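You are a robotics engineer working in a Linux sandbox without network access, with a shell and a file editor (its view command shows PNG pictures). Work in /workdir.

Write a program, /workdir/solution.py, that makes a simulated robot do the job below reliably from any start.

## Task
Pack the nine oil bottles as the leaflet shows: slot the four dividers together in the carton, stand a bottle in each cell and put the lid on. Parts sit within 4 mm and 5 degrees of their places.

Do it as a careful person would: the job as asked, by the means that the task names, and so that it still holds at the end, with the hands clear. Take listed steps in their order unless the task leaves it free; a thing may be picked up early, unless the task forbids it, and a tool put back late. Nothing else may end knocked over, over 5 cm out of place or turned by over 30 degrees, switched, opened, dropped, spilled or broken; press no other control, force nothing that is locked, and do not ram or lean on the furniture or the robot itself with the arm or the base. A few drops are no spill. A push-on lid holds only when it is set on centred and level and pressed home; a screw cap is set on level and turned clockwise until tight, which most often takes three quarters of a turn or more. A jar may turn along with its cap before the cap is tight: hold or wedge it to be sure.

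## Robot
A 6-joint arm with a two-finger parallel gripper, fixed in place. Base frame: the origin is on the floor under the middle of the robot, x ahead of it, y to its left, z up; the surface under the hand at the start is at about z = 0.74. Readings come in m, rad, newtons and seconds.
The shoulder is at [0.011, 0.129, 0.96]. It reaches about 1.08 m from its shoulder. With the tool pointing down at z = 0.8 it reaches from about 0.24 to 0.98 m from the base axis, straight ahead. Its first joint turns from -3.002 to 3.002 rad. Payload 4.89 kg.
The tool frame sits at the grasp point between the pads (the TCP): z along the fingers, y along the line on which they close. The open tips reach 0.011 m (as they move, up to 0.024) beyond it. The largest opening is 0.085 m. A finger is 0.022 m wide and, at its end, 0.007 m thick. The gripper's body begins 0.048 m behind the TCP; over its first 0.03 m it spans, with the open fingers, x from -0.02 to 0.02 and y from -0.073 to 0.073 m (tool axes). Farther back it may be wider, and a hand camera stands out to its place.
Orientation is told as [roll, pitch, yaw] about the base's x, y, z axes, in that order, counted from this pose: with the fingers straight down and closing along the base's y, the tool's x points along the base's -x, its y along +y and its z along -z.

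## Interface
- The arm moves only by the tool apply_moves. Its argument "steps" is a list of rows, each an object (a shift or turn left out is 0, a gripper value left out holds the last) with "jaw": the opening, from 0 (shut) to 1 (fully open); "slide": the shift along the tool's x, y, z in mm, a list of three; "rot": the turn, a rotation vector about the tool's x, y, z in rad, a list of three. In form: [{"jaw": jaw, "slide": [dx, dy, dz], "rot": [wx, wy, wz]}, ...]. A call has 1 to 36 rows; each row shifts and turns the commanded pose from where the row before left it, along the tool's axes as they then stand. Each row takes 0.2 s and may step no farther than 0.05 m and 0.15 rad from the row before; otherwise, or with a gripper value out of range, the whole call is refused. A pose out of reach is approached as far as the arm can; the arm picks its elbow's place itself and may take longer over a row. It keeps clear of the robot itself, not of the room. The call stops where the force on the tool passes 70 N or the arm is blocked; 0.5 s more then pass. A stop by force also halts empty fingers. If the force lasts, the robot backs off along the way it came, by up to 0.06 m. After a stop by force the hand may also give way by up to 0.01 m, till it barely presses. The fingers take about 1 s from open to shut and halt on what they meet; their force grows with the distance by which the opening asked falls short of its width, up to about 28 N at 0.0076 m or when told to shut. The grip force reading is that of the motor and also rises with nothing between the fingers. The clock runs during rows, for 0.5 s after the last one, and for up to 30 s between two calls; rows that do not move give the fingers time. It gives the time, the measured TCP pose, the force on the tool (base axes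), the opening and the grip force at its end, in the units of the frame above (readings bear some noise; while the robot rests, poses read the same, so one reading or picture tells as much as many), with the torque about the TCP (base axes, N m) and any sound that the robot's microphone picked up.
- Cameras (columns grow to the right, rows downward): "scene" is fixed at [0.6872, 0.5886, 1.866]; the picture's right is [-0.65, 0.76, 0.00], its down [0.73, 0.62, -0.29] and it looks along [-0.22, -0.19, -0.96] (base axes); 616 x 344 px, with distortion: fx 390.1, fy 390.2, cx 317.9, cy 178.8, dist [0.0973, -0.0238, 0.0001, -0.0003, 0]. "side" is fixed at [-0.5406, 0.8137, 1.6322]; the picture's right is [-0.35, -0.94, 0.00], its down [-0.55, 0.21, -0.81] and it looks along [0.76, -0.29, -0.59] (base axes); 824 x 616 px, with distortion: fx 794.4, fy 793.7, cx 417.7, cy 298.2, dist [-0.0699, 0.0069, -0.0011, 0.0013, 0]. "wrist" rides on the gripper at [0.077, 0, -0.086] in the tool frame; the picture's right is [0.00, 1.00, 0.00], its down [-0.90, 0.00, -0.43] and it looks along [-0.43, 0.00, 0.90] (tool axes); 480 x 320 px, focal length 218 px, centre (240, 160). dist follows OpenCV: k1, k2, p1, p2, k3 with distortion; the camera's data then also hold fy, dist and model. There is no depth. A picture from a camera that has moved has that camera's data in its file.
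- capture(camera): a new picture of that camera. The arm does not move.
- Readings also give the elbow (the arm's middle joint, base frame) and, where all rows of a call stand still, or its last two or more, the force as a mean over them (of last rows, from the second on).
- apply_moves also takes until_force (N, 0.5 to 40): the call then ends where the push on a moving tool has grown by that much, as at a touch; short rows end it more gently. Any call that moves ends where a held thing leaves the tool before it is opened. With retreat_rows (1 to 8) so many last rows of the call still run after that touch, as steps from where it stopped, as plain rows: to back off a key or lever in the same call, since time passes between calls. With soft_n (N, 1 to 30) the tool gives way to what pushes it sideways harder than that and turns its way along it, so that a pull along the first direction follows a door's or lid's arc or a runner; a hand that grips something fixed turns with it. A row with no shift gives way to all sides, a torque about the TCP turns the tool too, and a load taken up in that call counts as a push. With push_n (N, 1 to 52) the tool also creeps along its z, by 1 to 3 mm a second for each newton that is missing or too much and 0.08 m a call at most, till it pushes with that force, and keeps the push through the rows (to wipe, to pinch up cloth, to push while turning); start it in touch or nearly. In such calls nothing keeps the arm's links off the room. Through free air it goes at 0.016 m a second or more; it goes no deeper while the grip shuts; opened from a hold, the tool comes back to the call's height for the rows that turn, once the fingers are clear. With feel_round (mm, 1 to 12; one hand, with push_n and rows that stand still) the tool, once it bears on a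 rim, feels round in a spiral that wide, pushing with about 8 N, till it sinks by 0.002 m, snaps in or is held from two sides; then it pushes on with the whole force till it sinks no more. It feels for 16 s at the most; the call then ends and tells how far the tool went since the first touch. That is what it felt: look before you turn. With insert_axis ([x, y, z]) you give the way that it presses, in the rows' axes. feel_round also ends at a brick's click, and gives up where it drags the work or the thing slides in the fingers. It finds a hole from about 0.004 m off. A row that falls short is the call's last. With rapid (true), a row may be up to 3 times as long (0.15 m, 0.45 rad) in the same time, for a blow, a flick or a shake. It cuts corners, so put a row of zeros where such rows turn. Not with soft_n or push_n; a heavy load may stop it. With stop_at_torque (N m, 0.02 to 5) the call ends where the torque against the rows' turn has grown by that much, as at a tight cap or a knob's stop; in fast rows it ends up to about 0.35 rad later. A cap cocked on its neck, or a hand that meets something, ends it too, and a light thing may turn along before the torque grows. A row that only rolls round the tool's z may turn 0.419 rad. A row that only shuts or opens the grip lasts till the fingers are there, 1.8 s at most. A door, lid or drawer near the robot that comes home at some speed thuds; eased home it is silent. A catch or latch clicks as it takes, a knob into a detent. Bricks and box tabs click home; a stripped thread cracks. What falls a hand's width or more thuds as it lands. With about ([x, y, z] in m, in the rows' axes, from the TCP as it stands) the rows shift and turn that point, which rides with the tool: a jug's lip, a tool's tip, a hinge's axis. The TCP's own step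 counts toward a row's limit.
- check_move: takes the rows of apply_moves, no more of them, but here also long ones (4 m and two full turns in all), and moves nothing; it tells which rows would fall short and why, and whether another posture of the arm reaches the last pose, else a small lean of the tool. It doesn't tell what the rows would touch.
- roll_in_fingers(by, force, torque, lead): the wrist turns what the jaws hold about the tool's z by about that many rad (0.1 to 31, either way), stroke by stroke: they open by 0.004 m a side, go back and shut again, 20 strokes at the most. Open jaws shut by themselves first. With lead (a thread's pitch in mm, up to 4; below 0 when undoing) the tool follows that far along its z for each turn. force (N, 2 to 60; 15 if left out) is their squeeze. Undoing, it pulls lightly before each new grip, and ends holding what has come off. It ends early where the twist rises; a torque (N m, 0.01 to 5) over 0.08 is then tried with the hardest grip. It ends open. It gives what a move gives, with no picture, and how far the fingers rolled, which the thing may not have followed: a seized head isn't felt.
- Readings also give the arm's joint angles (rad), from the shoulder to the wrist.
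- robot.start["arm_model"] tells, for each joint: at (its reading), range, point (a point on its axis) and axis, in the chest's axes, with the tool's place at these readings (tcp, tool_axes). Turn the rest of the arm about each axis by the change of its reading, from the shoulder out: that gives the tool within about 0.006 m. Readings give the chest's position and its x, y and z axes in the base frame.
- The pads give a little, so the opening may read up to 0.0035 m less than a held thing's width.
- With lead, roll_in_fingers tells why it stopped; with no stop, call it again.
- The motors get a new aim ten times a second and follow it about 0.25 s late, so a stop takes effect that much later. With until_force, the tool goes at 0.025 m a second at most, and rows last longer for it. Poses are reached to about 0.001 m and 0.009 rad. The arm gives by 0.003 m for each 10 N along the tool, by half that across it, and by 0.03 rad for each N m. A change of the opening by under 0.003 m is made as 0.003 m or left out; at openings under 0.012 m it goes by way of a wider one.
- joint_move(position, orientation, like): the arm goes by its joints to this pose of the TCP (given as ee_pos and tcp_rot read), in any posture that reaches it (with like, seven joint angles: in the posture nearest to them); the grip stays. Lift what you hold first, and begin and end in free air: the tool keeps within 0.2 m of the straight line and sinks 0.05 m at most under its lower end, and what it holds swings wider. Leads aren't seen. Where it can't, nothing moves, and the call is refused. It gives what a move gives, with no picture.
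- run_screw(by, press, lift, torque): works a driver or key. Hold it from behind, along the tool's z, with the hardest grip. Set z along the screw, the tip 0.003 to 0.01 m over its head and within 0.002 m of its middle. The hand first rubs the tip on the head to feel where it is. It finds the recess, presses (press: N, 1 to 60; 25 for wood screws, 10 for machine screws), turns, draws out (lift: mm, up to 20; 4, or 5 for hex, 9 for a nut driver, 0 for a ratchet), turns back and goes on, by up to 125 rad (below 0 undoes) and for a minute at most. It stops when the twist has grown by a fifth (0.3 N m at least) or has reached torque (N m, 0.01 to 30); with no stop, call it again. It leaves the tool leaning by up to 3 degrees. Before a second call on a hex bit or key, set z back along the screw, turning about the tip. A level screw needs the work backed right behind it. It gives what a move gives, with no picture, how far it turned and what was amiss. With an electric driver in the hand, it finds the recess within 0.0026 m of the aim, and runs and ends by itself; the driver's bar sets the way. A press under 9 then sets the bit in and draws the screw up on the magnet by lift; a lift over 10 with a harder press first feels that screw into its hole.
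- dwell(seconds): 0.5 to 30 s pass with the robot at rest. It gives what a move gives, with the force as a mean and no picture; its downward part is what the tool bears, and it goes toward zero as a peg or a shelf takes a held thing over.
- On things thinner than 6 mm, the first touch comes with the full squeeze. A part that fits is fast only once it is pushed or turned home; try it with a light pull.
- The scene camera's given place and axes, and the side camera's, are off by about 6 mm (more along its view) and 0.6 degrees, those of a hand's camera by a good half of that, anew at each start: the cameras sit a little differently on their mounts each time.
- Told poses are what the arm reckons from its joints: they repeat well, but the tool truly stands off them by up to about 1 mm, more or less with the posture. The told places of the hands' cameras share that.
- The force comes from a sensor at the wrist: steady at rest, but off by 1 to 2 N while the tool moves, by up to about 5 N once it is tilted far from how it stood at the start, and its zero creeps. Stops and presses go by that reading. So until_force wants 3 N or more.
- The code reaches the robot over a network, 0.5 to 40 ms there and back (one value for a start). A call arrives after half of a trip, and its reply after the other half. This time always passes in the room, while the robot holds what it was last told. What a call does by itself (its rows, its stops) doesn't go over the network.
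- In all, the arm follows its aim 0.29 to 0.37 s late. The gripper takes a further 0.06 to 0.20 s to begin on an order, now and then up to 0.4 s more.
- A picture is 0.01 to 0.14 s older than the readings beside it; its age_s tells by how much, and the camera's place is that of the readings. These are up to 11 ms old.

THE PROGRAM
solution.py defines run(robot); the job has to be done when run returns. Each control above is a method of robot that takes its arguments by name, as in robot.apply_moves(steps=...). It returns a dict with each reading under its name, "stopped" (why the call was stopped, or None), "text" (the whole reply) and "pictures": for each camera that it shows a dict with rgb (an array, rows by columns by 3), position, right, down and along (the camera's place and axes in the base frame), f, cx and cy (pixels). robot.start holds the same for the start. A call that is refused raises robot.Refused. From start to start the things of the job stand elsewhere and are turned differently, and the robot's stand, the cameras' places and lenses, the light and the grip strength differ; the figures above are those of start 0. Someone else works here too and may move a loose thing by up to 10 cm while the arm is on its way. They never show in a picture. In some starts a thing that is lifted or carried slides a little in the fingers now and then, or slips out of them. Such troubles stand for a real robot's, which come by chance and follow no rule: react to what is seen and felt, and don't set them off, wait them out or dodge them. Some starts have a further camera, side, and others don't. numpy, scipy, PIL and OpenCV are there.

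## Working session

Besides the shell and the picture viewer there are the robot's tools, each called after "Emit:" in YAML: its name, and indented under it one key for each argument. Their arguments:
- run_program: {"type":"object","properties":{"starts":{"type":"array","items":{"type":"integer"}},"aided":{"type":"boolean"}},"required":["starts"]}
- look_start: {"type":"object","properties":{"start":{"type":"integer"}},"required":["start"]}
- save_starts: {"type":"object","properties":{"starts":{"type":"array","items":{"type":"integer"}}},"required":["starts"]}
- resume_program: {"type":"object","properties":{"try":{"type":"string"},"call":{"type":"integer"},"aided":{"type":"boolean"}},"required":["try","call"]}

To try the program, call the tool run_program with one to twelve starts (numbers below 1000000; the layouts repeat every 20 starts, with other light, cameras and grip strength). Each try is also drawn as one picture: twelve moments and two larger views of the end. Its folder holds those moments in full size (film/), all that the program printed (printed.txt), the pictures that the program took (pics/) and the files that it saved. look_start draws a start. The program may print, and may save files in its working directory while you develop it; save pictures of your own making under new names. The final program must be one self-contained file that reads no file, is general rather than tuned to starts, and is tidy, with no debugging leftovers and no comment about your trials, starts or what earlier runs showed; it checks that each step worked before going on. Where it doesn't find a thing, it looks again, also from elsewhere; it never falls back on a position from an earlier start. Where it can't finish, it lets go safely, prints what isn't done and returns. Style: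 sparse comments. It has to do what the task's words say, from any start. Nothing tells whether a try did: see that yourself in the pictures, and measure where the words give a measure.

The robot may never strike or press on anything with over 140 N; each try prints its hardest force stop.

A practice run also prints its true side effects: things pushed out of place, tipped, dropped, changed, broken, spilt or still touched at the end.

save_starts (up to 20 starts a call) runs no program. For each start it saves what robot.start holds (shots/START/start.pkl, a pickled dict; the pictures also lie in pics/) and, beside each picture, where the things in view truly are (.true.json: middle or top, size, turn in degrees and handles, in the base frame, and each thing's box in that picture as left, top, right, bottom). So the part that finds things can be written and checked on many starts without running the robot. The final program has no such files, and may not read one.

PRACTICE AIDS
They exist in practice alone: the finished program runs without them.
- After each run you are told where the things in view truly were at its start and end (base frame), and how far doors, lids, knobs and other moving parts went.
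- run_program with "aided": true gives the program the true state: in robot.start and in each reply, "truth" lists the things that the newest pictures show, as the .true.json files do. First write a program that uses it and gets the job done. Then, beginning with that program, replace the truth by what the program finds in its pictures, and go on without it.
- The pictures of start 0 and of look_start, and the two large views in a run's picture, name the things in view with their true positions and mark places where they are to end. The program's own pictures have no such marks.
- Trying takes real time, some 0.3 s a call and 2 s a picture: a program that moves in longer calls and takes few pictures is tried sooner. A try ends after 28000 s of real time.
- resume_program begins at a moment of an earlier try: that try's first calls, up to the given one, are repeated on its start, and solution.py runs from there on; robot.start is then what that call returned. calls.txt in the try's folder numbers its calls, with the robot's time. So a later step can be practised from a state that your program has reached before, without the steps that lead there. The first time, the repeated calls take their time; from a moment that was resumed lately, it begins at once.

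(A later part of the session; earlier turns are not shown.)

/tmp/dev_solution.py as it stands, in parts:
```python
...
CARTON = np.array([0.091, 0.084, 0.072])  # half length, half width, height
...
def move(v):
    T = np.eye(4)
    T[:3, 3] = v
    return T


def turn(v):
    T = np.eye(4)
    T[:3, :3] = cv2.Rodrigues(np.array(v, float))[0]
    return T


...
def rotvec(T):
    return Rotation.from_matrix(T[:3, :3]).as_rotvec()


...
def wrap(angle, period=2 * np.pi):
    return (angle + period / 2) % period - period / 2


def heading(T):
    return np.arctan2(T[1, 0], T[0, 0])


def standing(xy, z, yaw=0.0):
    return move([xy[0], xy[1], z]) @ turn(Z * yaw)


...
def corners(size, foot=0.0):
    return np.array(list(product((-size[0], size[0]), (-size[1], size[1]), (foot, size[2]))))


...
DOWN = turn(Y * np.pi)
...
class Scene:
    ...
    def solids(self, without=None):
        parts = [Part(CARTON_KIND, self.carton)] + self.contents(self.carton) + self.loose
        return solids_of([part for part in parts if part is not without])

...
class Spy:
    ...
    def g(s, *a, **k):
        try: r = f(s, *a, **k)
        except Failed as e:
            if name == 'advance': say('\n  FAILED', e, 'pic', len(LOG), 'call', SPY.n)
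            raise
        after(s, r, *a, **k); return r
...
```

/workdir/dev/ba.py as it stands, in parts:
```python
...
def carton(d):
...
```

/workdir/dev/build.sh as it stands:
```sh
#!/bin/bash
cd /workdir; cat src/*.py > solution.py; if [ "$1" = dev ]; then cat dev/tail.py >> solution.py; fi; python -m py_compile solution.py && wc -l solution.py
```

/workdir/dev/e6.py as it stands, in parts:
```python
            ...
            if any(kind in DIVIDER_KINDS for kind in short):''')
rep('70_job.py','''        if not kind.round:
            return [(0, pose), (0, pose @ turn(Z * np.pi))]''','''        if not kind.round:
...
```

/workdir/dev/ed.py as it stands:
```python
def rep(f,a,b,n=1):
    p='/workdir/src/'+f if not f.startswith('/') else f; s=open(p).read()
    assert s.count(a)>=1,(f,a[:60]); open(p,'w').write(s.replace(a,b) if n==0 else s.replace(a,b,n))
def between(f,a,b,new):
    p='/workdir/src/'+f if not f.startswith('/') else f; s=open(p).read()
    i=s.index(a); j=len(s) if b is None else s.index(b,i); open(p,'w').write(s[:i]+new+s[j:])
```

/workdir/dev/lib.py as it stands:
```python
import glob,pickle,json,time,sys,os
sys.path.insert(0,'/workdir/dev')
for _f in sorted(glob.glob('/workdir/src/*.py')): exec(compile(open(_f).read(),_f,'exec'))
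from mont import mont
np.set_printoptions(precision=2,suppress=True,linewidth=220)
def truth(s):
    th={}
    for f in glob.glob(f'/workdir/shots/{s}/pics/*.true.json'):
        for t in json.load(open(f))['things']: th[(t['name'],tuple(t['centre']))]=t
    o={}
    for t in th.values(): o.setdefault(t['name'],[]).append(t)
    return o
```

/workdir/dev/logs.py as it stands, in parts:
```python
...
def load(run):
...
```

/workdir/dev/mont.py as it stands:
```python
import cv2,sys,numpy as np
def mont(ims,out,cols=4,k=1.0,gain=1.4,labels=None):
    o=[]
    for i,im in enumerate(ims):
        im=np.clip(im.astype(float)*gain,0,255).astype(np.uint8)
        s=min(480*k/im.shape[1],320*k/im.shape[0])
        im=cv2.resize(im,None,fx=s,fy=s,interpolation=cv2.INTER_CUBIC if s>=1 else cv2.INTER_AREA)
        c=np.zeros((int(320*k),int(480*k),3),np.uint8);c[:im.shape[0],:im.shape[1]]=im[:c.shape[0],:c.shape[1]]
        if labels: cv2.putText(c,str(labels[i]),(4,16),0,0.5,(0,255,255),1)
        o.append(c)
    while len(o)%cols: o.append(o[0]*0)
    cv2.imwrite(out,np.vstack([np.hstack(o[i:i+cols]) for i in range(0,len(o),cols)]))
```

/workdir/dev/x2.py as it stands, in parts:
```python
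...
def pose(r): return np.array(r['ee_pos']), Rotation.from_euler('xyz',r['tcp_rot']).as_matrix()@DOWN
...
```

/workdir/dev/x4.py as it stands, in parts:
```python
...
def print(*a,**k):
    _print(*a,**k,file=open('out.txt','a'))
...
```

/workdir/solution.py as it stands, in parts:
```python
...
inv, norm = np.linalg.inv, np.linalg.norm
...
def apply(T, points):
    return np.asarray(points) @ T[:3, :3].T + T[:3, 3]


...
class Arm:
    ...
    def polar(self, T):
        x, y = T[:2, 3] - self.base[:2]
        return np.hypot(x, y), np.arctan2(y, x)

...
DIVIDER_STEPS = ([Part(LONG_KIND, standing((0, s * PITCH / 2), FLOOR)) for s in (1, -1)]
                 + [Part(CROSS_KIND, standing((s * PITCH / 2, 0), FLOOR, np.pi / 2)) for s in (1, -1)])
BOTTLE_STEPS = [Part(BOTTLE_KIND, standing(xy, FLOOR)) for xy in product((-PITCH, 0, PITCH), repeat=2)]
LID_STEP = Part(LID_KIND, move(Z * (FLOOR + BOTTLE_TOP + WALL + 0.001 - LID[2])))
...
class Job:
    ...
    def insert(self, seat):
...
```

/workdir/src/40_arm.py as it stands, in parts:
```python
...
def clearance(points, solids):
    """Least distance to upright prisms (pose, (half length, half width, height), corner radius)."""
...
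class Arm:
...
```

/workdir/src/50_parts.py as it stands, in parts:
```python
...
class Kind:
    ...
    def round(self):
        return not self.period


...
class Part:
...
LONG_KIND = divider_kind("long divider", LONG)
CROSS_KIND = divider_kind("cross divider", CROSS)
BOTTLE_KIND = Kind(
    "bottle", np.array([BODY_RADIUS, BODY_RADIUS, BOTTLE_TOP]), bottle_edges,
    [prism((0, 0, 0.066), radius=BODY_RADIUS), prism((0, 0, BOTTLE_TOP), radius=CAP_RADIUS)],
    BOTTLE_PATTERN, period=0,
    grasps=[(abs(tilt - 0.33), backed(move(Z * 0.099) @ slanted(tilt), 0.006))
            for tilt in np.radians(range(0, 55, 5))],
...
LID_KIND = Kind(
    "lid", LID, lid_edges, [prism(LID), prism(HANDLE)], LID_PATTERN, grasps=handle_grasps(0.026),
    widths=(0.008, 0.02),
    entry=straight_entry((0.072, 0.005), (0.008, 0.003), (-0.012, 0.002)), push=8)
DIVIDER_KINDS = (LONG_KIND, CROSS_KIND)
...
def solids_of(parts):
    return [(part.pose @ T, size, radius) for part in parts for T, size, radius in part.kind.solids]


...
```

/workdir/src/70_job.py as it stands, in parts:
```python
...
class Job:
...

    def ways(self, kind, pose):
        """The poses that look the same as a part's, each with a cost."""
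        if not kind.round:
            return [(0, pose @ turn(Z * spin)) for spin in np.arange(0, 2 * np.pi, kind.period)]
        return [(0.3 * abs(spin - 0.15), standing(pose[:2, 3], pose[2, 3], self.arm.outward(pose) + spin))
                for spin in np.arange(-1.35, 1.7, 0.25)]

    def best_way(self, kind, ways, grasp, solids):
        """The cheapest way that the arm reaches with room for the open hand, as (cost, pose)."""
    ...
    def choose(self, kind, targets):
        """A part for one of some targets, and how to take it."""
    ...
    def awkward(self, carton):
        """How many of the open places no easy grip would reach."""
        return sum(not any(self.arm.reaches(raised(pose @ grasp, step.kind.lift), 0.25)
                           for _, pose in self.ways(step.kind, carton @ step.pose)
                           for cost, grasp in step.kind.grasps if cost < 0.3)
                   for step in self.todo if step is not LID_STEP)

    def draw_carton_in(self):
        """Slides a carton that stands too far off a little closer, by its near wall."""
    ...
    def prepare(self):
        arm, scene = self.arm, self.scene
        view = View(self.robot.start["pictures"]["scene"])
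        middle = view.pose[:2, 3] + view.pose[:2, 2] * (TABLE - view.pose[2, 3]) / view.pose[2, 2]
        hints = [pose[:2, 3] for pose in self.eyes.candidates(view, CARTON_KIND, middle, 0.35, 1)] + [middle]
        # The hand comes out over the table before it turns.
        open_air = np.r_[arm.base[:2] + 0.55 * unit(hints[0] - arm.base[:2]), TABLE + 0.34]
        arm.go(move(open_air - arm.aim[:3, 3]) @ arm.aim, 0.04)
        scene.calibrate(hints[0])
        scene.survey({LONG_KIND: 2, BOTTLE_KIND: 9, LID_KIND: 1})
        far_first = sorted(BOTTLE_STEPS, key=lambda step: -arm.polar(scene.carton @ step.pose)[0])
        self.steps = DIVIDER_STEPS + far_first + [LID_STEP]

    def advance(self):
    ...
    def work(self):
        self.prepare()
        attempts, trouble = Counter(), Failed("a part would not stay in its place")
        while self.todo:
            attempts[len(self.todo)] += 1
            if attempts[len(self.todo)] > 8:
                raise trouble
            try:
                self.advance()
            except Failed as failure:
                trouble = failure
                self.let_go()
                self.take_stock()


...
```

View /workdir/v/leaf.png

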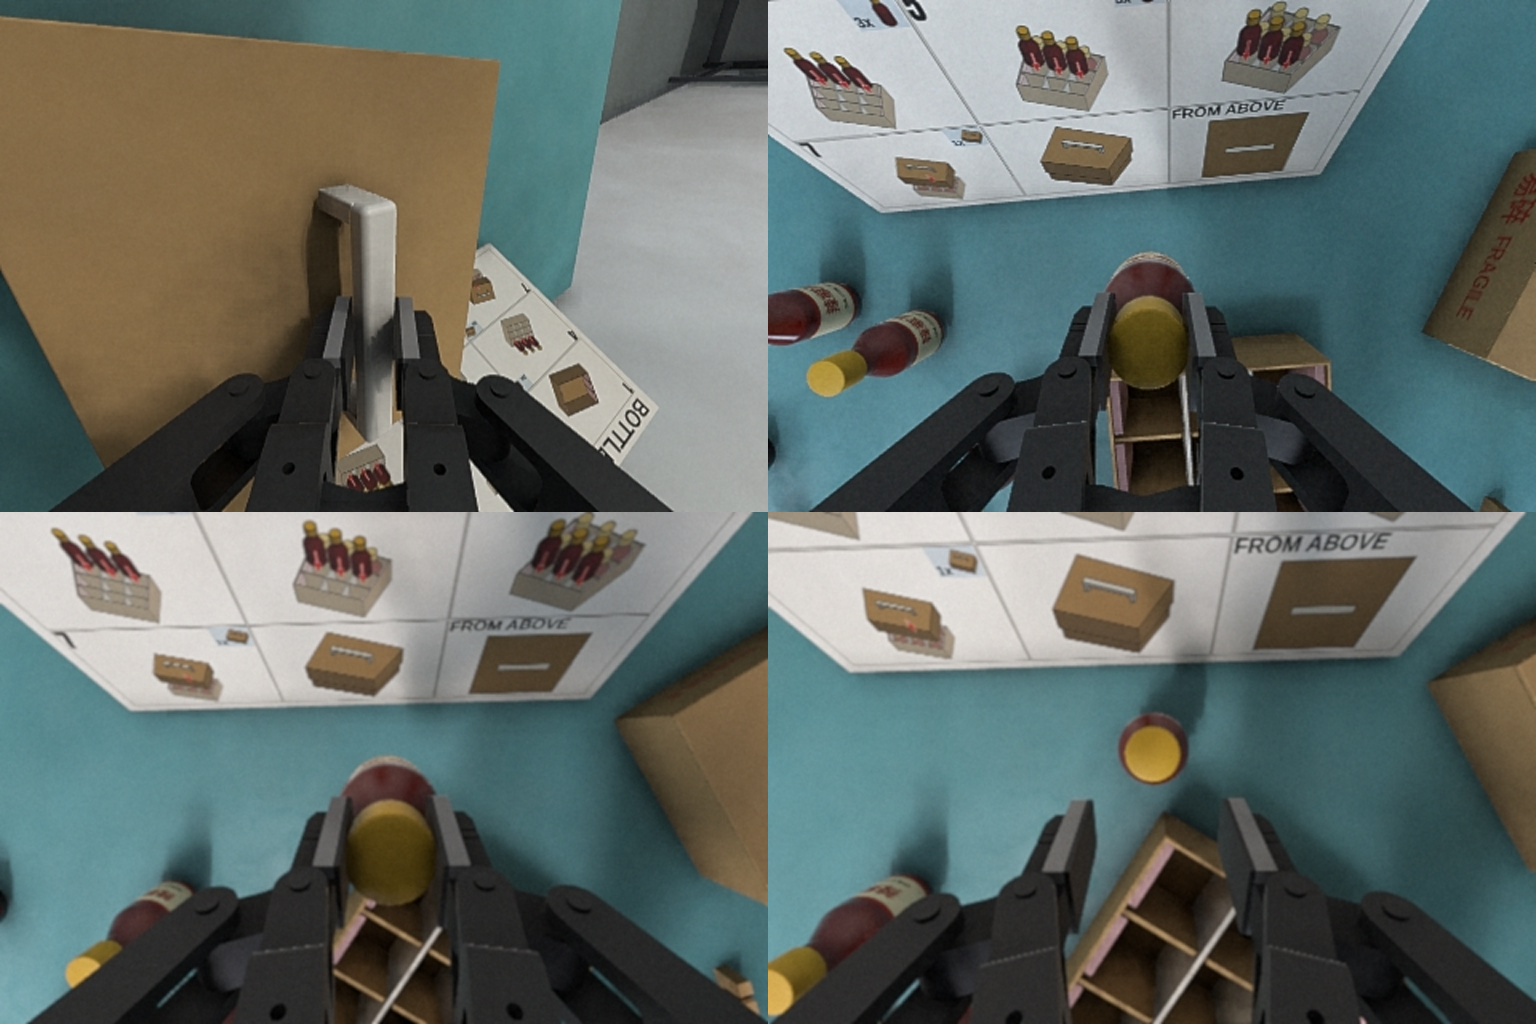

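```bash
cd /workdir && cat > dev/x5.py <<'E'
import sys; sys.path.insert(0,'/workdir')
from solution import *
def run(robot):
    job=Job(robot); arm,eyes=job.arm,job.eyes
E
python - <<'E'
import glob,json
for s in (0,3,11):
    for f in sorted(glob.glob(f'/workdir/shots/{s}/pics/*.true.json')):
        d=json.load(open(f))
        d=d if isinstance(d,list) else d.get('things',d)
        for t in d:
            if isinstance(t,dict) and ('leaf' in t.get('name','') or 'carton' in t.get('name','')): print(s,f[-24:],t)
E
rm dev/x5.py; ls runs | sed 's/_start.*//' | uniq -c
```

```text
0 pics/000_scene.true.json {'name': 'bottle carton', 'centre': [0.568, 0.452, 0.776], 'size': [0.182, 0.168, 0.072], 'yaw': -47.0, 'tilt': 0, 'foot_top_z': [0.74, 0.812], 'box': [271, 195, 341, 262]}
0 pics/000_scene.true.json {'name': 'carton lid', 'centre': [0.822, 0.319, 0.789], 'size': [0.192, 0.178, 0.099], 'yaw': -65.0, 'tilt': 0, 'foot_top_z': [0.74, 0.839], 'box': [153, 226, 253, 315]}
0 /pics/000_side.true.json {'name': 'bottle carton', 'centre': [0.568, 0.452, 0.776], 'size': [0.182, 0.168, 0.072], 'yaw': -47.0, 'tilt': 0, 'foot_top_z': [0.74, 0.812], 'box': [321, 251, 451, 359]}
0 /pics/000_side.true.json {'name': 'carton lid', 'centre': [0.822, 0.319, 0.789], 'size': [0.192, 0.178, 0.099], 'yaw': -65.0, 'tilt': 0, 'foot_top_z': [0.74, 0.839], 'box': [345, 180, 470, 264]}
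0 pics/000_wrist.true.json {'name': 'bottle carton', 'centre': [0.568, 0.452, 0.776], 'size': [0.182, 0.168, 0.072], 'yaw': -47.0, 'tilt': 0, 'foot_top_z': [0.74, 0.812], 'box': [239, 34, 382, 178]}
0 pics/000_wrist.true.json {'name': 'carton lid', 'centre': [0.822, 0.319, 0.789], 'size': [0.192, 0.178, 0.099], 'yaw': -65.0, 'tilt': 0, 'foot_top_z': [0.74, 0.839], 'box': [178, 167, 289, 265]}
3 pics/000_scene.true.json {'name': 'bottle carton', 'centre': [0.776, 0.552, 0.776], 'size': [0.182, 0.168, 0.072], 'yaw': 136.0, 'tilt': 0, 'foot_top_z': [0.74, 0.812], 'box': [354, 104, 435, 183]}
3 pics/000_scene.true.json {'name': 'carton lid', 'centre': [0.917, 0.31, 0.789], 'size': [0.192, 0.178, 0.099], 'yaw': 137.0, 'tilt': 0, 'foot_top_z': [0.74, 0.839], 'box': [418, 163, 514, 252]}
3 /pics/000_side.true.json {'name': 'bottle carton', 'centre': [0.776, 0.552, 0.776], 'size': [0.182, 0.168, 0.072], 'yaw': 136.0, 'tilt': 0, 'foot_top_z': [0.74, 0.812], 'box': [378, 143, 498, 255]}
3 /pics/000_side.true.json {'name': 'carton lid', 'centre': [0.917, 0.31, 0.789], 'size': [0.192, 0.178, 0.099], 'yaw': 137.0, 'tilt': 0, 'foot_top_z': [0.74, 0.839], 'box': [488, 102, 610, 209]}
3 pics/000_wrist.true.json {'name': 'bottle carton', 'centre': [0.776, 0.552, 0.776], 'size': [0.182, 0.168, 0.072], 'yaw': 136.0, 'tilt': 0, 'foot_top_z': [0.74, 0.812], 'box': [290, 269, 352, 320]}
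3 pics/000_wrist.true.json {'name': 'carton lid', 'centre': [0.917, 0.31, 0.789], 'size': [0.192, 0.178, 0.099], 'yaw': 137.0, 'tilt': 0, 'foot_top_z': [0.74, 0.839], 'box': [197, 288, 291, 320]}
11 pics/000_scene.true.json {'name': 'bottle carton', 'centre': [0.619, 0.539, 0.776], 'size': [0.182, 0.168, 0.072], 'yaw': -140.0, 'tilt': 0, 'foot_top_z': [0.74, 0.812], 'box': [295, 94, 362, 164]}
11 pics/000_scene.true.json {'name': 'carton lid', 'centre': [0.882, 0.322, 0.789], 'size': [0.192, 0.178, 0.099], 'yaw': -20.0, 'tilt': 0, 'foot_top_z': [0.74, 0.839], 'box': [387, 135, 449, 191]}
11 /pics/000_side.true.json {'name': 'bottle carton', 'centre': [0.619, 0.539, 0.776], 'size': [0.182, 0.168, 0.072], 'yaw': -140.0, 'tilt': 0, 'foot_top_z': [0.74, 0.812], 'box': [283, 243, 437, 370]}
11 /pics/000_side.true.json {'name': 'carton lid', 'centre': [0.882, 0.322, 0.789], 'size': [0.192, 0.178, 0.099], 'yaw': -20.0, 'tilt': 0, 'foot_top_z': [0.74, 0.839], 'box': [372, 157, 470, 241]}
11 pics/000_wrist.true.json {'name': 'bottle carton', 'centre': [0.619, 0.539, 0.776], 'size': [0.182, 0.168, 0.072], 'yaw': -140.0, 'tilt': 0, 'foot_top_z': [0.74, 0.812], 'box': [398, 83, 480, 218]}
11 pics/000_wrist.true.json {'name': 'carton lid', 'centre': [0.882, 0.322, 0.789], 'size': [0.192, 0.178, 0.099], 'yaw': -20.0, 'tilt': 0, 'foot_top_z': [0.74, 0.839], 'box': [273, 204, 396, 303]}
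      1 002
      1 003
      1 004
      1 005
      2 006
      3 007
      1 008
      3 009
      8 010
      8 011
      4 012
      4 013
      8 014
     12 015
     10 016
      2 017
      4 018
      2 019
      2 020
     12 021
      1 022
      1 023
      1 024
      1 025
      4 026
      2 027
     12 028
     12 029
```

```bash
cd /workdir && python - <<'E'
import cv2,numpy as np
a=cv2.imread('runs/029_start208/pics/240_wrist.png')[:150,:440]
b=cv2.imread('runs/029_start208/pics/234_wrist.png')[:150,:440]
cv2.imwrite('v/leaf.png',cv2.resize(np.vstack([a,b]),None,fx=3.5,fy=3.5,interpolation=cv2.INTER_CUBIC))
E
```

```text
(no output)
```

View /workdir/v/leaf.png

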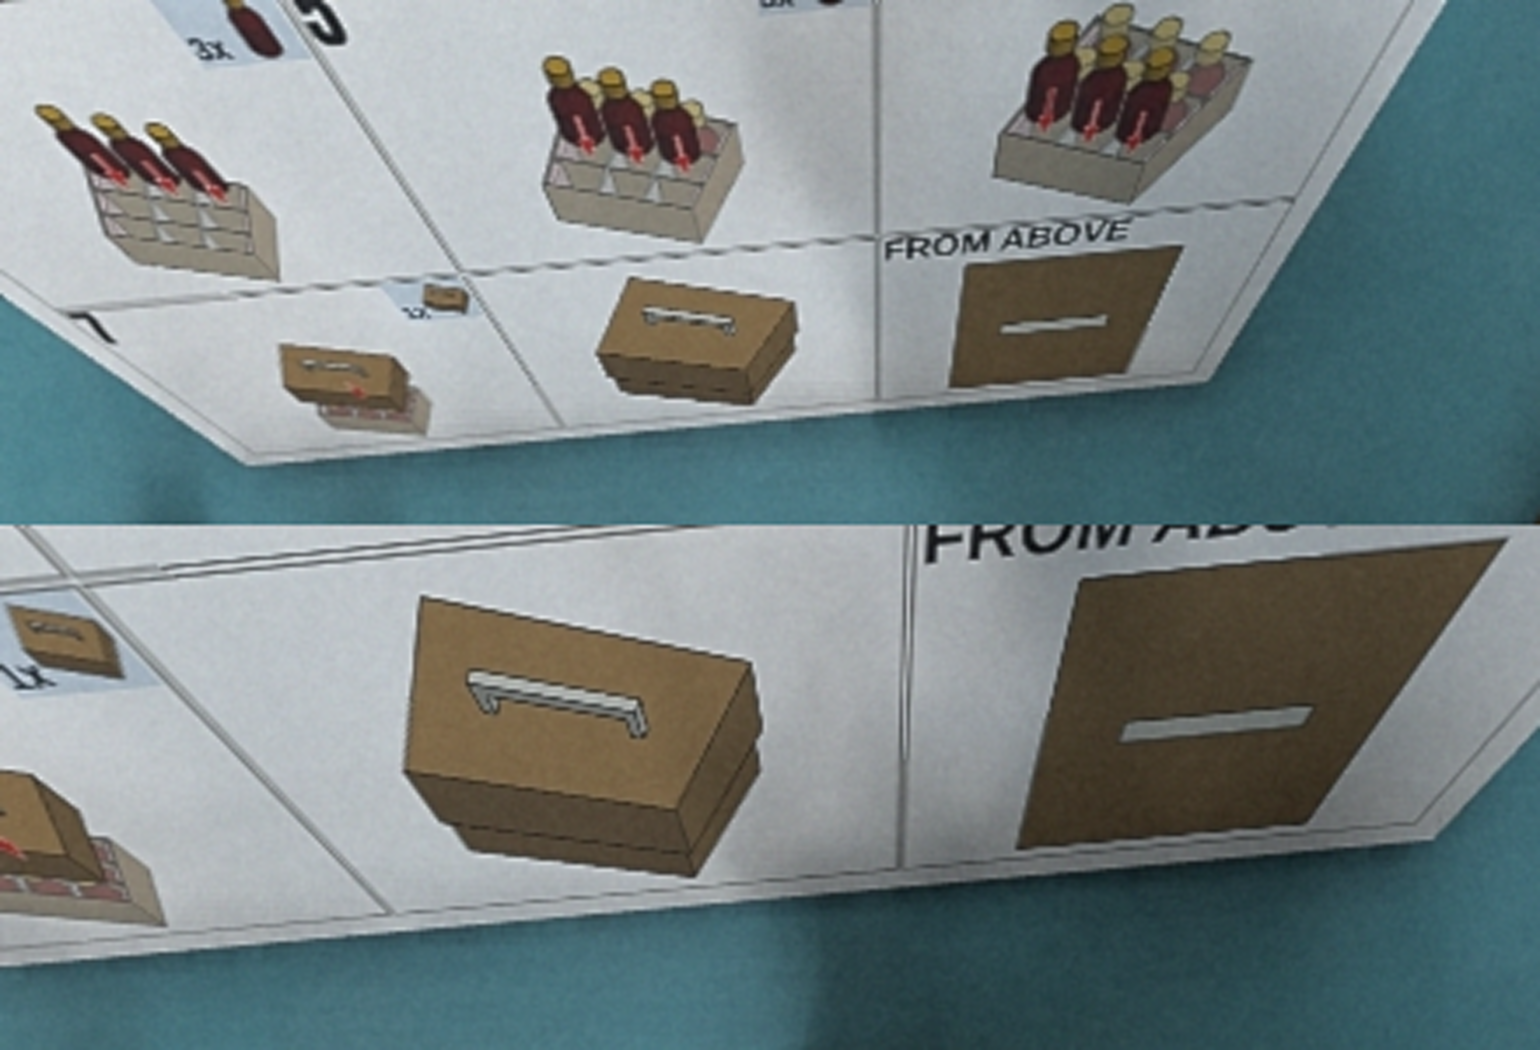

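```bash
cd /workdir && cat dev/t9.py dev/t27.py; cat dev/rep2.sh
```

```text
from lib import *
K={'long divider':LONG_KIND,'cross divider':CROSS_KIND,'oil bottle':BOTTLE_KIND,'carton lid':LID_KIND}
tpose=lambda t:standing(t['centre'],t['foot_top_z'][0],np.radians(t['yaw']))
for s in range(20):
    class R: start=pickle.load(open(f'/workdir/shots/{s}/start.pkl','rb'))
    T=truth(s); J=Job(R); S=J.scene; S.carton=S.home=tpose(T['bottle carton'][0]); t0=time.time()
    S.loose=[Part(k,tpose(t)) for n,k in K.items() for t in sorted(T[n],key=lambda t:t['centre'][0])]
    J.steps=DIVIDER_STEPS+sorted(BOTTLE_STEPS,key=lambda st:-J.arm.polar(S.carton@st.pose)[0])+[LID_STEP]
    J.arm.travel=J.arm.go=J.arm.grip=lambda *a,**k:None; J.grips=lambda k:True; S.find_carton=lambda *a:None
    a=J.awkward(S.carton); J.draw_carton_in(); D=inv(S.home)@S.carton
    out=f'{s} awk{a}>{J.awkward(S.carton)} {norm(D[:2,3])*1000:.0f}mm {np.degrees(heading(D)):.0f}deg {time.time()-t0:.1f}s '
    for st in J.steps:
        try:
            p,pl=J.choose(st.kind,J.ways(st.kind,S.carton@st.pose)); out+=f'{pl.cost:.1f}/{np.degrees(lean(pl.grasp@DOWN)):.0f} '; S.loose.remove(p)
        except Failed: out+='FAIL '
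        S.packed.append(st)
    print(out,'%.1fs'%(time.time()-t0))
from lib import *
K={'long divider':LONG_KIND,'cross divider':CROSS_KIND,'oil bottle':BOTTLE_KIND,'carton lid':LID_KIND}
tpose=lambda t:standing(t['centre'],t['foot_top_z'][0],np.radians(t['yaw']))
rng=np.random.default_rng(int(sys.argv[1])); n=bad=0; t0=time.time()
while time.time()-t0<500:
    s=rng.integers(20)
    class R: start=pickle.load(open(f'/workdir/shots/{s}/start.pkl','rb'))
    T=truth(s); J=Job(R); S=J.scene
    D=move(np.r_[rng.uniform(-.03,.03,2),0])
    S.carton=S.home=D@tpose(T['bottle carton'][0])@turn(Z*rng.uniform(0,6.28))
    c=np.mean([t['centre'] for k in ('long divider','cross divider') for t in T[k]],0); W=move(c)@turn(Z*rng.uniform(-.4,.4))@move(-c)
    S.loose=[Part(k,D@(W if k in DIVIDER_KINDS else np.eye(4))@tpose(t)@turn(Z*rng.uniform(0,6.28)*(k is LID_KIND))) for nme,k in K.items() for t in sorted(T[nme],key=lambda t:t['centre'][0])]
    foot=np.vstack([np.linspace(a,b,15) for a,b in zip(corners(CARTON)[[0,2,6,4]],corners(CARTON)[[2,6,4,0]])])
    if clearance(apply(S.carton,foot),solids_of(S.loose))<.02: continue
    J.steps=DIVIDER_STEPS+sorted(BOTTLE_STEPS,key=lambda st:-J.arm.polar(S.carton@st.pose)[0])+[LID_STEP]
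    J.arm.travel=J.arm.go=J.arm.grip=lambda *a,**k:None; J.grips=lambda k:True; S.find_carton=lambda *a:None; S.survey=lambda *a:None
    out=''; worst=0
    for st in J.steps:
        J.draw_carton_in(); L=list(S.loose)
        try:
            p,pl=J.choose(st.kind,J.ways(st.kind,S.carton@st.pose)); S.loose.remove(p); worst=max(worst,pl.cost*(st.kind is not LID_KIND))
        except Failed:
            p=[q for q in L if q.kind is st.kind][0]; out+=f'FAIL {st.kind.name} r{J.arm.polar(p.pose)[0]:.3f} a{np.degrees(wrap(heading(p.pose)-J.arm.polar(p.pose)[1],np.pi)):.0f}; '; S.loose=[q for q in L if q is not p]
        S.packed.append(st)
    n+=1; bad+=bool(out)
    if out or worst>1.2: print(s,'carton r%.3f a%.0f'%(J.arm.polar(S.home)[0],np.degrees(wrap(heading(S.home)-J.arm.polar(S.home)[1],np.pi))),out,'%.1f'%worst,flush=True)
print(n,bad)
#!/bin/bash
# only the lines that show a retry, a failure or a weak fit
for d in /workdir/runs/$1_*; do python3 - $d <<'P'
import sys,re,os
L=open(sys.argv[1]+'/out.txt').read().split('\n')
print('==',os.path.basename(sys.argv[1]),L[0][:8],[l for l in L if l.startswith('end')])
for l in L[1:90]:
    n=len(re.findall(r'dz',l))
    if not l.strip() or l.startswith('end') or l.startswith('stock 13'): continue
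    sup=[float(x) for x in re.findall(r'(?:H|ca|lo|cr|bo|li|lid)(\d\.\d\d)',l)]
    if l[:2] in('bo','li','lo','cr') and n==(2 if l[:2] in('lo','cr') else 1) and len(re.findall(r' c\d',l))==1 and '!' not in l and min(sup)>=.36 and 'STOP' not in l: continue
    print(l.replace('the commanded pose is now the measured one','')[:420])
P
done
```

```bash
cd /workdir && cp solution.py dev/solution_029.py && cp -r src dev/src_029 && python - <<'E'
import sys; sys.path.insert(0,'dev')
from ed import rep
rep('70_job.py', """        far_first = sorted(BOTTLE_STEPS, key=lambda step: -arm.polar(scene.carton @ step.pose)[0])
        self.steps = DIVIDER_STEPS + far_first + [LID_STEP]
""", """        self.steps = DIVIDER_STEPS + self.row_by_row() + [LID_STEP]
""")
rep('70_job.py', """    def ways(self, kind, pose):
""", """    def row_by_row(self):
        \"\"\"The cells in the leaflet's order: rows along the long dividers, from the back to the front.\"\"\"
        base = apply(inv(self.scene.carton), self.arm.base)
        return sorted(BOTTLE_STEPS, key=lambda step: (step.pose[1, 3] * base[1], step.pose[0, 3] * base[0]))

    def ways(self, kind, pose):
""")
rep('70_job.py', """                trouble = failure
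""", """                print(f"Setback: {failure}.")
                trouble = failure
""")
for f in ('t9','t27'):
    rep(f'/workdir/dev/{f}.py', "sorted(BOTTLE_STEPS,key=lambda st:-J.arm.polar(S.carton@st.pose)[0])", "J.row_by_row()")
E
cat dev/lib.py; dev/build.sh; cd dev && python t9.py
```

```text
import glob,pickle,json,time,sys,os
sys.path.insert(0,'/workdir/dev')
for _f in sorted(glob.glob('/workdir/src/*.py')): exec(compile(open(_f).read(),_f,'exec'))
from mont import mont
np.set_printoptions(precision=2,suppress=True,linewidth=220)
def truth(s):
    th={}
    for f in glob.glob(f'/workdir/shots/{s}/pics/*.true.json'):
        for t in json.load(open(f))['things']: th[(t['name'],tuple(t['centre']))]=t
    o={}
    for t in th.values(): o.setdefault(t['name'],[]).append(t)
    return o
1403 solution.py
0 awk0>0 0mm 0deg 0.0s 0.1/5 0.1/5 0.1/5 0.0/10 0.0/20 0.2/20 0.2/20 0.0/20 0.3/20 0.3/15 0.0/20 0.3/20 0.3/15 0.4/15  7.4s
1 awk0>0 0mm -0deg 0.0s 0.2/5 0.1/5 0.1/5 0.0/10 0.0/20 0.0/20 0.0/20 0.2/20 0.3/15 0.2/15 0.2/20 0.2/20 0.2/20 3.3/22  5.1s
2 awk0>0 0mm 0deg 0.0s 0.2/5 0.1/5 0.2/5 0.0/10 0.0/20 0.2/20 0.2/20 0.3/35 0.2/20 0.2/20 0.0/20 0.3/20 0.2/20 0.7/35  6.9s
3 awk1>0 7mm 7deg 0.3s 0.2/5 0.6/20 0.1/5 0.0/10 0.0/20 0.2/20 0.2/20 0.0/20 0.3/20 0.2/20 0.4/40 0.3/15 0.2/20 0.5/25  5.6s
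4 awk0>0 0mm 0deg 0.0s 0.1/5 0.2/5 0.1/5 0.0/10 0.0/20 0.2/20 0.2/20 0.0/20 0.2/20 0.2/15 0.0/20 0.2/20 0.2/15 3.9/44  5.2s
5 awk0>0 0mm -0deg 0.0s 0.1/5 0.1/5 0.1/5 0.0/10 0.0/20 0.0/20 0.0/20 0.2/20 0.1/20 0.1/20 0.2/20 0.1/20 0.1/20 0.4/20  2.1s
6 awk0>0 0mm 0deg 0.0s 0.1/5 0.1/5 0.1/5 0.0/10 0.0/20 0.0/20 0.0/20 0.2/20 0.2/20 0.2/20 0.2/20 0.2/20 0.2/20 3.6/37  5.0s
7 awk0>0 0mm -0deg 0.0s 0.1/5 0.1/5 0.1/5 0.0/10 0.0/20 0.2/20 0.2/20 0.0/20 0.2/20 0.2/15 0.0/20 0.2/20 0.2/15 0.4/15  4.9s
8 awk0>0 0mm 0deg 0.0s 0.2/5 0.1/5 0.2/5 0.0/10 0.0/20 0.2/15 0.2/20 0.0/20 0.2/20 0.3/15 0.0/20 0.2/20 0.2/15 0.5/25  4.6s
9 awk0>0 0mm 0deg 0.0s 0.1/5 0.1/5 0.2/5 0.0/10 0.0/20 0.1/20 0.2/20 0.0/20 0.1/20 0.1/15 0.0/20 0.1/20 0.1/15 0.7/35  1.6s
10 awk0>0 0mm -0deg 0.0s 0.1/5 0.1/5 0.2/5 0.0/10 0.0/20 0.0/20 0.0/20 0.2/20 0.3/15 0.3/20 0.2/20 0.2/20 0.2/15 3.6/33  4.1s
11 awk0>0 0mm -0deg 0.0s 0.1/5 0.1/5 0.1/5 0.0/10 0.0/20 0.0/20 0.0/20 0.2/20 0.2/20 0.2/20 0.2/15 0.2/15 0.2/15 0.4/15  2.8s
12 awk1>0 0mm 7deg 0.1s 0.1/5 0.1/5 0.1/5 0.5/20 0.0/20 0.0/20 0.0/20 0.2/20 0.2/20 0.2/20 0.2/20 0.2/20 0.2/20 0.4/15  4.6s
13 awk0>0 0mm -0deg 0.0s 0.1/5 0.2/5 0.1/5 0.0/10 0.0/20 0.2/15 0.2/20 0.0/20 0.2/15 0.2/20 0.0/20 0.2/15 0.2/20 3.3/22  5.1s
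14 awk0>0 0mm -0deg 0.0s 0.1/5 0.2/5 0.1/5 0.0/10 0.0/20 0.2/15 0.2/20 0.0/20 0.2/15 0.3/20 0.0/20 0.2/20 0.3/15 0.7/35  5.5s
15 awk0>0 0mm 0deg 0.0s 0.1/5 0.2/5 0.1/5 0.0/10 0.0/20 0.2/20 0.2/20 0.0/20 0.2/20 0.2/20 0.0/20 0.2/20 0.2/20 3.6/33  6.1s
16 awk0>0 0mm 0deg 0.0s 0.1/5 0.2/5 0.1/5 0.0/10 0.0/20 0.2/20 0.2/20 0.0/20 0.2/20 0.3/15 0.0/20 0.2/20 0.3/15 0.4/15  5.8s
17 awk0>0 0mm 0deg 0.0s 0.1/5 0.1/5 0.1/5 0.0/10 0.0/20 0.0/20 0.0/20 0.2/15 0.2/15 0.2/20 0.2/20 0.2/20 0.3/15 3.5/30  4.7s
18 awk0>0 0mm 0deg 0.0s 0.1/5 0.1/5 0.1/5 0.0/10 0.0/20 0.2/20 0.2/20 0.0/20 0.2/20 0.3/20 0.0/20 0.2/20 0.3/20 0.5/25  5.5s
19 awk1>0 7mm -0deg 0.0s 0.6/20 0.1/5 0.3/0 0.0/10 0.0/20 0.3/25 0.2/20 0.0/20 0.2/15 0.2/20 0.0/20 0.1/15 0.2/20 3.5/30  2.7s
```

```bash
cd /workdir/dev && (OMP_NUM_THREADS=1 python t27.py 11 > /tmp/mc1.txt 2>&1 & OMP_NUM_THREADS=1 python t27.py 12 > /tmp/mc2.txt 2>&1; wait); cat /tmp/mc1.txt /tmp/mc2.txt
```

```text
18 carton r0.865 a-88 FAIL cross divider r0.875 a-65;  0.3
4 carton r0.810 a-3 FAIL lid r1.077 a-1;  0.2
3 carton r0.922 a1 FAIL cross divider r0.752 a-69;  0.9
158 3
19 carton r0.904 a12  1.3
4 carton r0.808 a12 FAIL lid r1.077 a76;  0.2
15 carton r0.751 a57 FAIL lid r1.058 a-1;  0.2
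3 carton r0.918 a6 FAIL cross divider r0.716 a-76;  0.8
145 3
```

```bash
cd /workdir/dev && cat > t28.py <<'E'
from lib import *
K={'long divider':LONG_KIND,'cross divider':CROSS_KIND,'oil bottle':BOTTLE_KIND,'carton lid':LID_KIND}
tpose=lambda t:standing(t['centre'],t['foot_top_z'][0],np.radians(t['yaw']))
rng=np.random.default_rng(int(sys.argv[1])); n=bad=0; t0=time.time()
while time.time()-t0<float(sys.argv[2]):
    s=rng.integers(20)
    class R: start=pickle.load(open(f'/workdir/shots/{s}/start.pkl','rb'))
    T=truth(s); J=Job(R); S=J.scene
    D=move(np.r_[rng.uniform(-.03,.03,2),0])
    S.carton=S.home=D@tpose(T['bottle carton'][0])@turn(Z*rng.uniform(0,6.28))
    c=np.mean([t['centre'] for k in ('long divider','cross divider') for t in T[k]],0); W=move(c)@turn(Z*rng.uniform(-.4,.4))@move(-c)
    S.loose=[Part(k,D@(W if k in DIVIDER_KINDS else np.eye(4))@tpose(t)@turn(Z*rng.uniform(0,6.28)*(k is LID_KIND))) for nme,k in K.items() for t in sorted(T[nme],key=lambda t:t['centre'][0])]
    foot=np.vstack([np.linspace(a,b,15) for a,b in zip(corners(CARTON)[[0,2,6,4]],corners(CARTON)[[2,6,4,0]])])
    if clearance(apply(S.carton,foot),solids_of(S.loose))<.02: continue
    J.steps=DIVIDER_STEPS+J.row_by_row()+[LID_STEP]
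    J.arm.travel=J.arm.go=J.arm.grip=lambda *a,**k:None; J.grips=lambda k:True; S.find_carton=lambda *a:None; S.survey=lambda *a:None
    n+=1
    for st in DIVIDER_STEPS:
        J.draw_carton_in(); L=list(S.loose)
        try:
            p,pl=J.choose(st.kind,J.ways(st.kind,S.carton@st.pose)); S.loose.remove(p)
        except Failed:
            S.loose=L; p=[q for q in L if q.kind is st.kind][0]; bad+=1
            ra=lambda P:'r%.3f a%.0f'%(J.arm.polar(P)[0],np.degrees(wrap(heading(P)-J.arm.polar(P)[1],np.pi)))
            sol=S.solids(p); k=st.kind
            ok=lambda ways:sorted({(round(np.degrees(rotvec(g@DOWN)[1])),round(1000*(g[2,3]-.056))) for c,g in k.grasps if J.best_way(k,ways,g,sol)[1] is not None})
            short=lambda v:sorted({a for a,b in v})
            print(s,k.name,'home',ra(S.home),'now',ra(S.carton),'awk',J.awkward(S.carton),'| src',ra(p.pose),short(ok(J.ways(k,p.pose))),'| tgt',ra(S.carton@st.pose),short(ok(J.ways(k,S.carton@st.pose))),flush=True)
            break
        S.packed.append(st)
print(n,bad)
E
(OMP_NUM_THREADS=1 python t28.py 11 240 > /tmp/mc1.txt 2>&1 & OMP_NUM_THREADS=1 python t28.py 12 240 > /tmp/mc2.txt 2>&1; wait); tail -n 12 /tmp/mc1.txt /tmp/mc2.txt; python - <<'E'
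from lib import *
tpose=lambda t:standing(t['centre'],t['foot_top_z'][0],np.radians(t['yaw']))
for s in range(20):
    class R: start=pickle.load(open(f'/workdir/shots/{s}/start.pkl','rb'))
    T=truth(s); A=Arm(R)
    ra=lambda P:'r%.3f a%4.0f'%(A.polar(P)[0],np.degrees(wrap(heading(P)-A.polar(P)[1],np.pi)))
    print(s,'carton',ra(tpose(T['bottle carton'][0])),'cross',ra(tpose(max(T['cross divider'],key=lambda t:t['centre'][0]))),'lid',ra(tpose(T['carton lid'][0])))
E
```

```text
==> /tmp/mc1.txt <==
18 cross divider home r0.865 a-88 now r0.865 a-88 awk 0 | src r0.875 a-65 [] | tgt r0.864 a-0 [-15, -10, -5, 0, 5, 10, 15, 20, 25, 30, 35, 40]
3 cross divider home r0.922 a1 now r0.922 a1 awk 1 | src r0.752 a-69 [-15, -10, -5, 0, 5, 10, 15, 20, 25, 30, 35, 40] | tgt r0.949 a-89 []
3 long divider home r0.913 a-87 now r0.913 a-87 awk 1 | src r0.664 a-57 [-15, -10, -5, 0, 5, 10, 15, 20, 25, 30, 35, 40] | tgt r0.941 a-87 []
3 long divider home r0.939 a-83 now r0.939 a-83 awk 1 | src r0.680 a-60 [-15, -10, -5, 0, 5, 10, 15, 20, 25, 30, 35, 40] | tgt r0.967 a-84 []
3 cross divider home r0.912 a5 now r0.912 a5 awk 1 | src r0.716 a-46 [-15, -10, -5, 0, 5, 10, 15, 20, 25, 30, 35, 40] | tgt r0.939 a-85 []
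3 cross divider home r0.926 a-0 now r0.926 a-0 awk 1 | src r0.763 a-73 [-15, -10, -5, 0, 5, 10, 15, 20, 25, 30, 35, 40] | tgt r0.954 a90 []
3 cross divider home r0.921 a1 now r0.921 a1 awk 1 | src r0.751 a-51 [-15, -10, -5, 0, 5, 10, 15, 20, 25, 30, 35, 40] | tgt r0.949 a-89 []
3 long divider home r0.933 a80 now r0.933 a80 awk 3 | src r0.666 a90 [-15, -10, -5, 0, 5, 10, 15, 20, 25, 30, 35, 40] | tgt r0.960 a80 []
3 cross divider home r0.912 a3 now r0.912 a3 awk 1 | src r0.710 a-47 [-15, -10, -5, 0, 5, 10, 15, 20, 25, 30, 35, 40] | tgt r0.940 a-87 []
3 cross divider home r0.930 a9 now r0.930 a9 awk 1 | src r0.766 a-71 [-15, -10, -5, 0, 5, 10, 15, 20, 25, 30, 35, 40] | tgt r0.957 a-81 []
1125 10

==> /tmp/mc2.txt <==
3 cross divider home r0.918 a6 now r0.918 a6 awk 1 | src r0.716 a-76 [-15, -10, -5, 0, 5, 10, 15, 20, 25, 30, 35, 40] | tgt r0.945 a-84 []
18 cross divider home r0.848 a79 now r0.848 a79 awk 0 | src r0.857 a-44 [35, 40] | tgt r0.853 a-12 [-15, -10, -5, 0, 5, 10]
3 long divider home r0.928 a-88 now r0.928 a-88 awk 1 | src r0.700 a-56 [-15, -10, -5, 0, 5, 10, 15, 20, 25, 30, 35, 40] | tgt r0.955 a-88 []
18 cross divider home r0.846 a-51 now r0.846 a-51 awk 0 | src r0.873 a-51 [] | tgt r0.829 a37 [-15, -10, -5, 0, 5, 10, 15, 20, 25, 30, 35, 40]
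18 cross divider home r0.852 a81 now r0.852 a81 awk 0 | src r0.848 a-53 [30, 35, 40] | tgt r0.857 a-11 [-15, -10, -5, 0, 5, 10]
1372 5
0 carton r0.680 a -89 cross r0.677 a -63 lid r0.826 a -88
1 carton r0.772 a  16 cross r0.704 a -61 lid r0.911 a -82
2 carton r0.806 a -76 cross r0.832 a -49 lid r0.981 a -50
3 carton r0.904 a -82 cross r0.738 a -68 lid r0.911 a -63
4 carton r0.778 a -69 cross r0.847 a -24 lid r1.047 a  59
5 carton r0.632 a  39 cross r0.739 a -30 lid r0.947 a  45
6 carton r0.727 a  11 cross r0.765 a -54 lid r1.022 a -66
7 carton r0.683 a -69 cross r0.697 a -58 lid r0.882 a -69
8 carton r0.724 a -70 cross r0.742 a -68 lid r0.989 a   8
9 carton r0.719 a  71 cross r0.758 a -39 lid r1.011 a -31
10 carton r0.714 a  34 cross r0.701 a -60 lid r0.939 a  -4
11 carton r0.776 a  -4 cross r0.768 a -59 lid r0.883 a -41
12 carton r0.895 a   6 cross r0.772 a -60 lid r0.923 a  49
13 carton r0.777 a  89 cross r0.737 a -59 lid r0.969 a -64
14 carton r0.814 a -71 cross r0.801 a -74 lid r0.944 a -65
15 carton r0.710 a -81 cross r0.769 a -63 lid r1.021 a -55
16 carton r0.674 a -85 cross r0.682 a -76 lid r0.919 a -21
17 carton r0.770 a  19 cross r0.838 a -57 lid r1.013 a -70
18 carton r0.845 a -84 cross r0.856 a -60 lid r0.976 a  23
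19 carton r0.902 a  76 cross r0.870 a -56 lid r1.010 a -59
```

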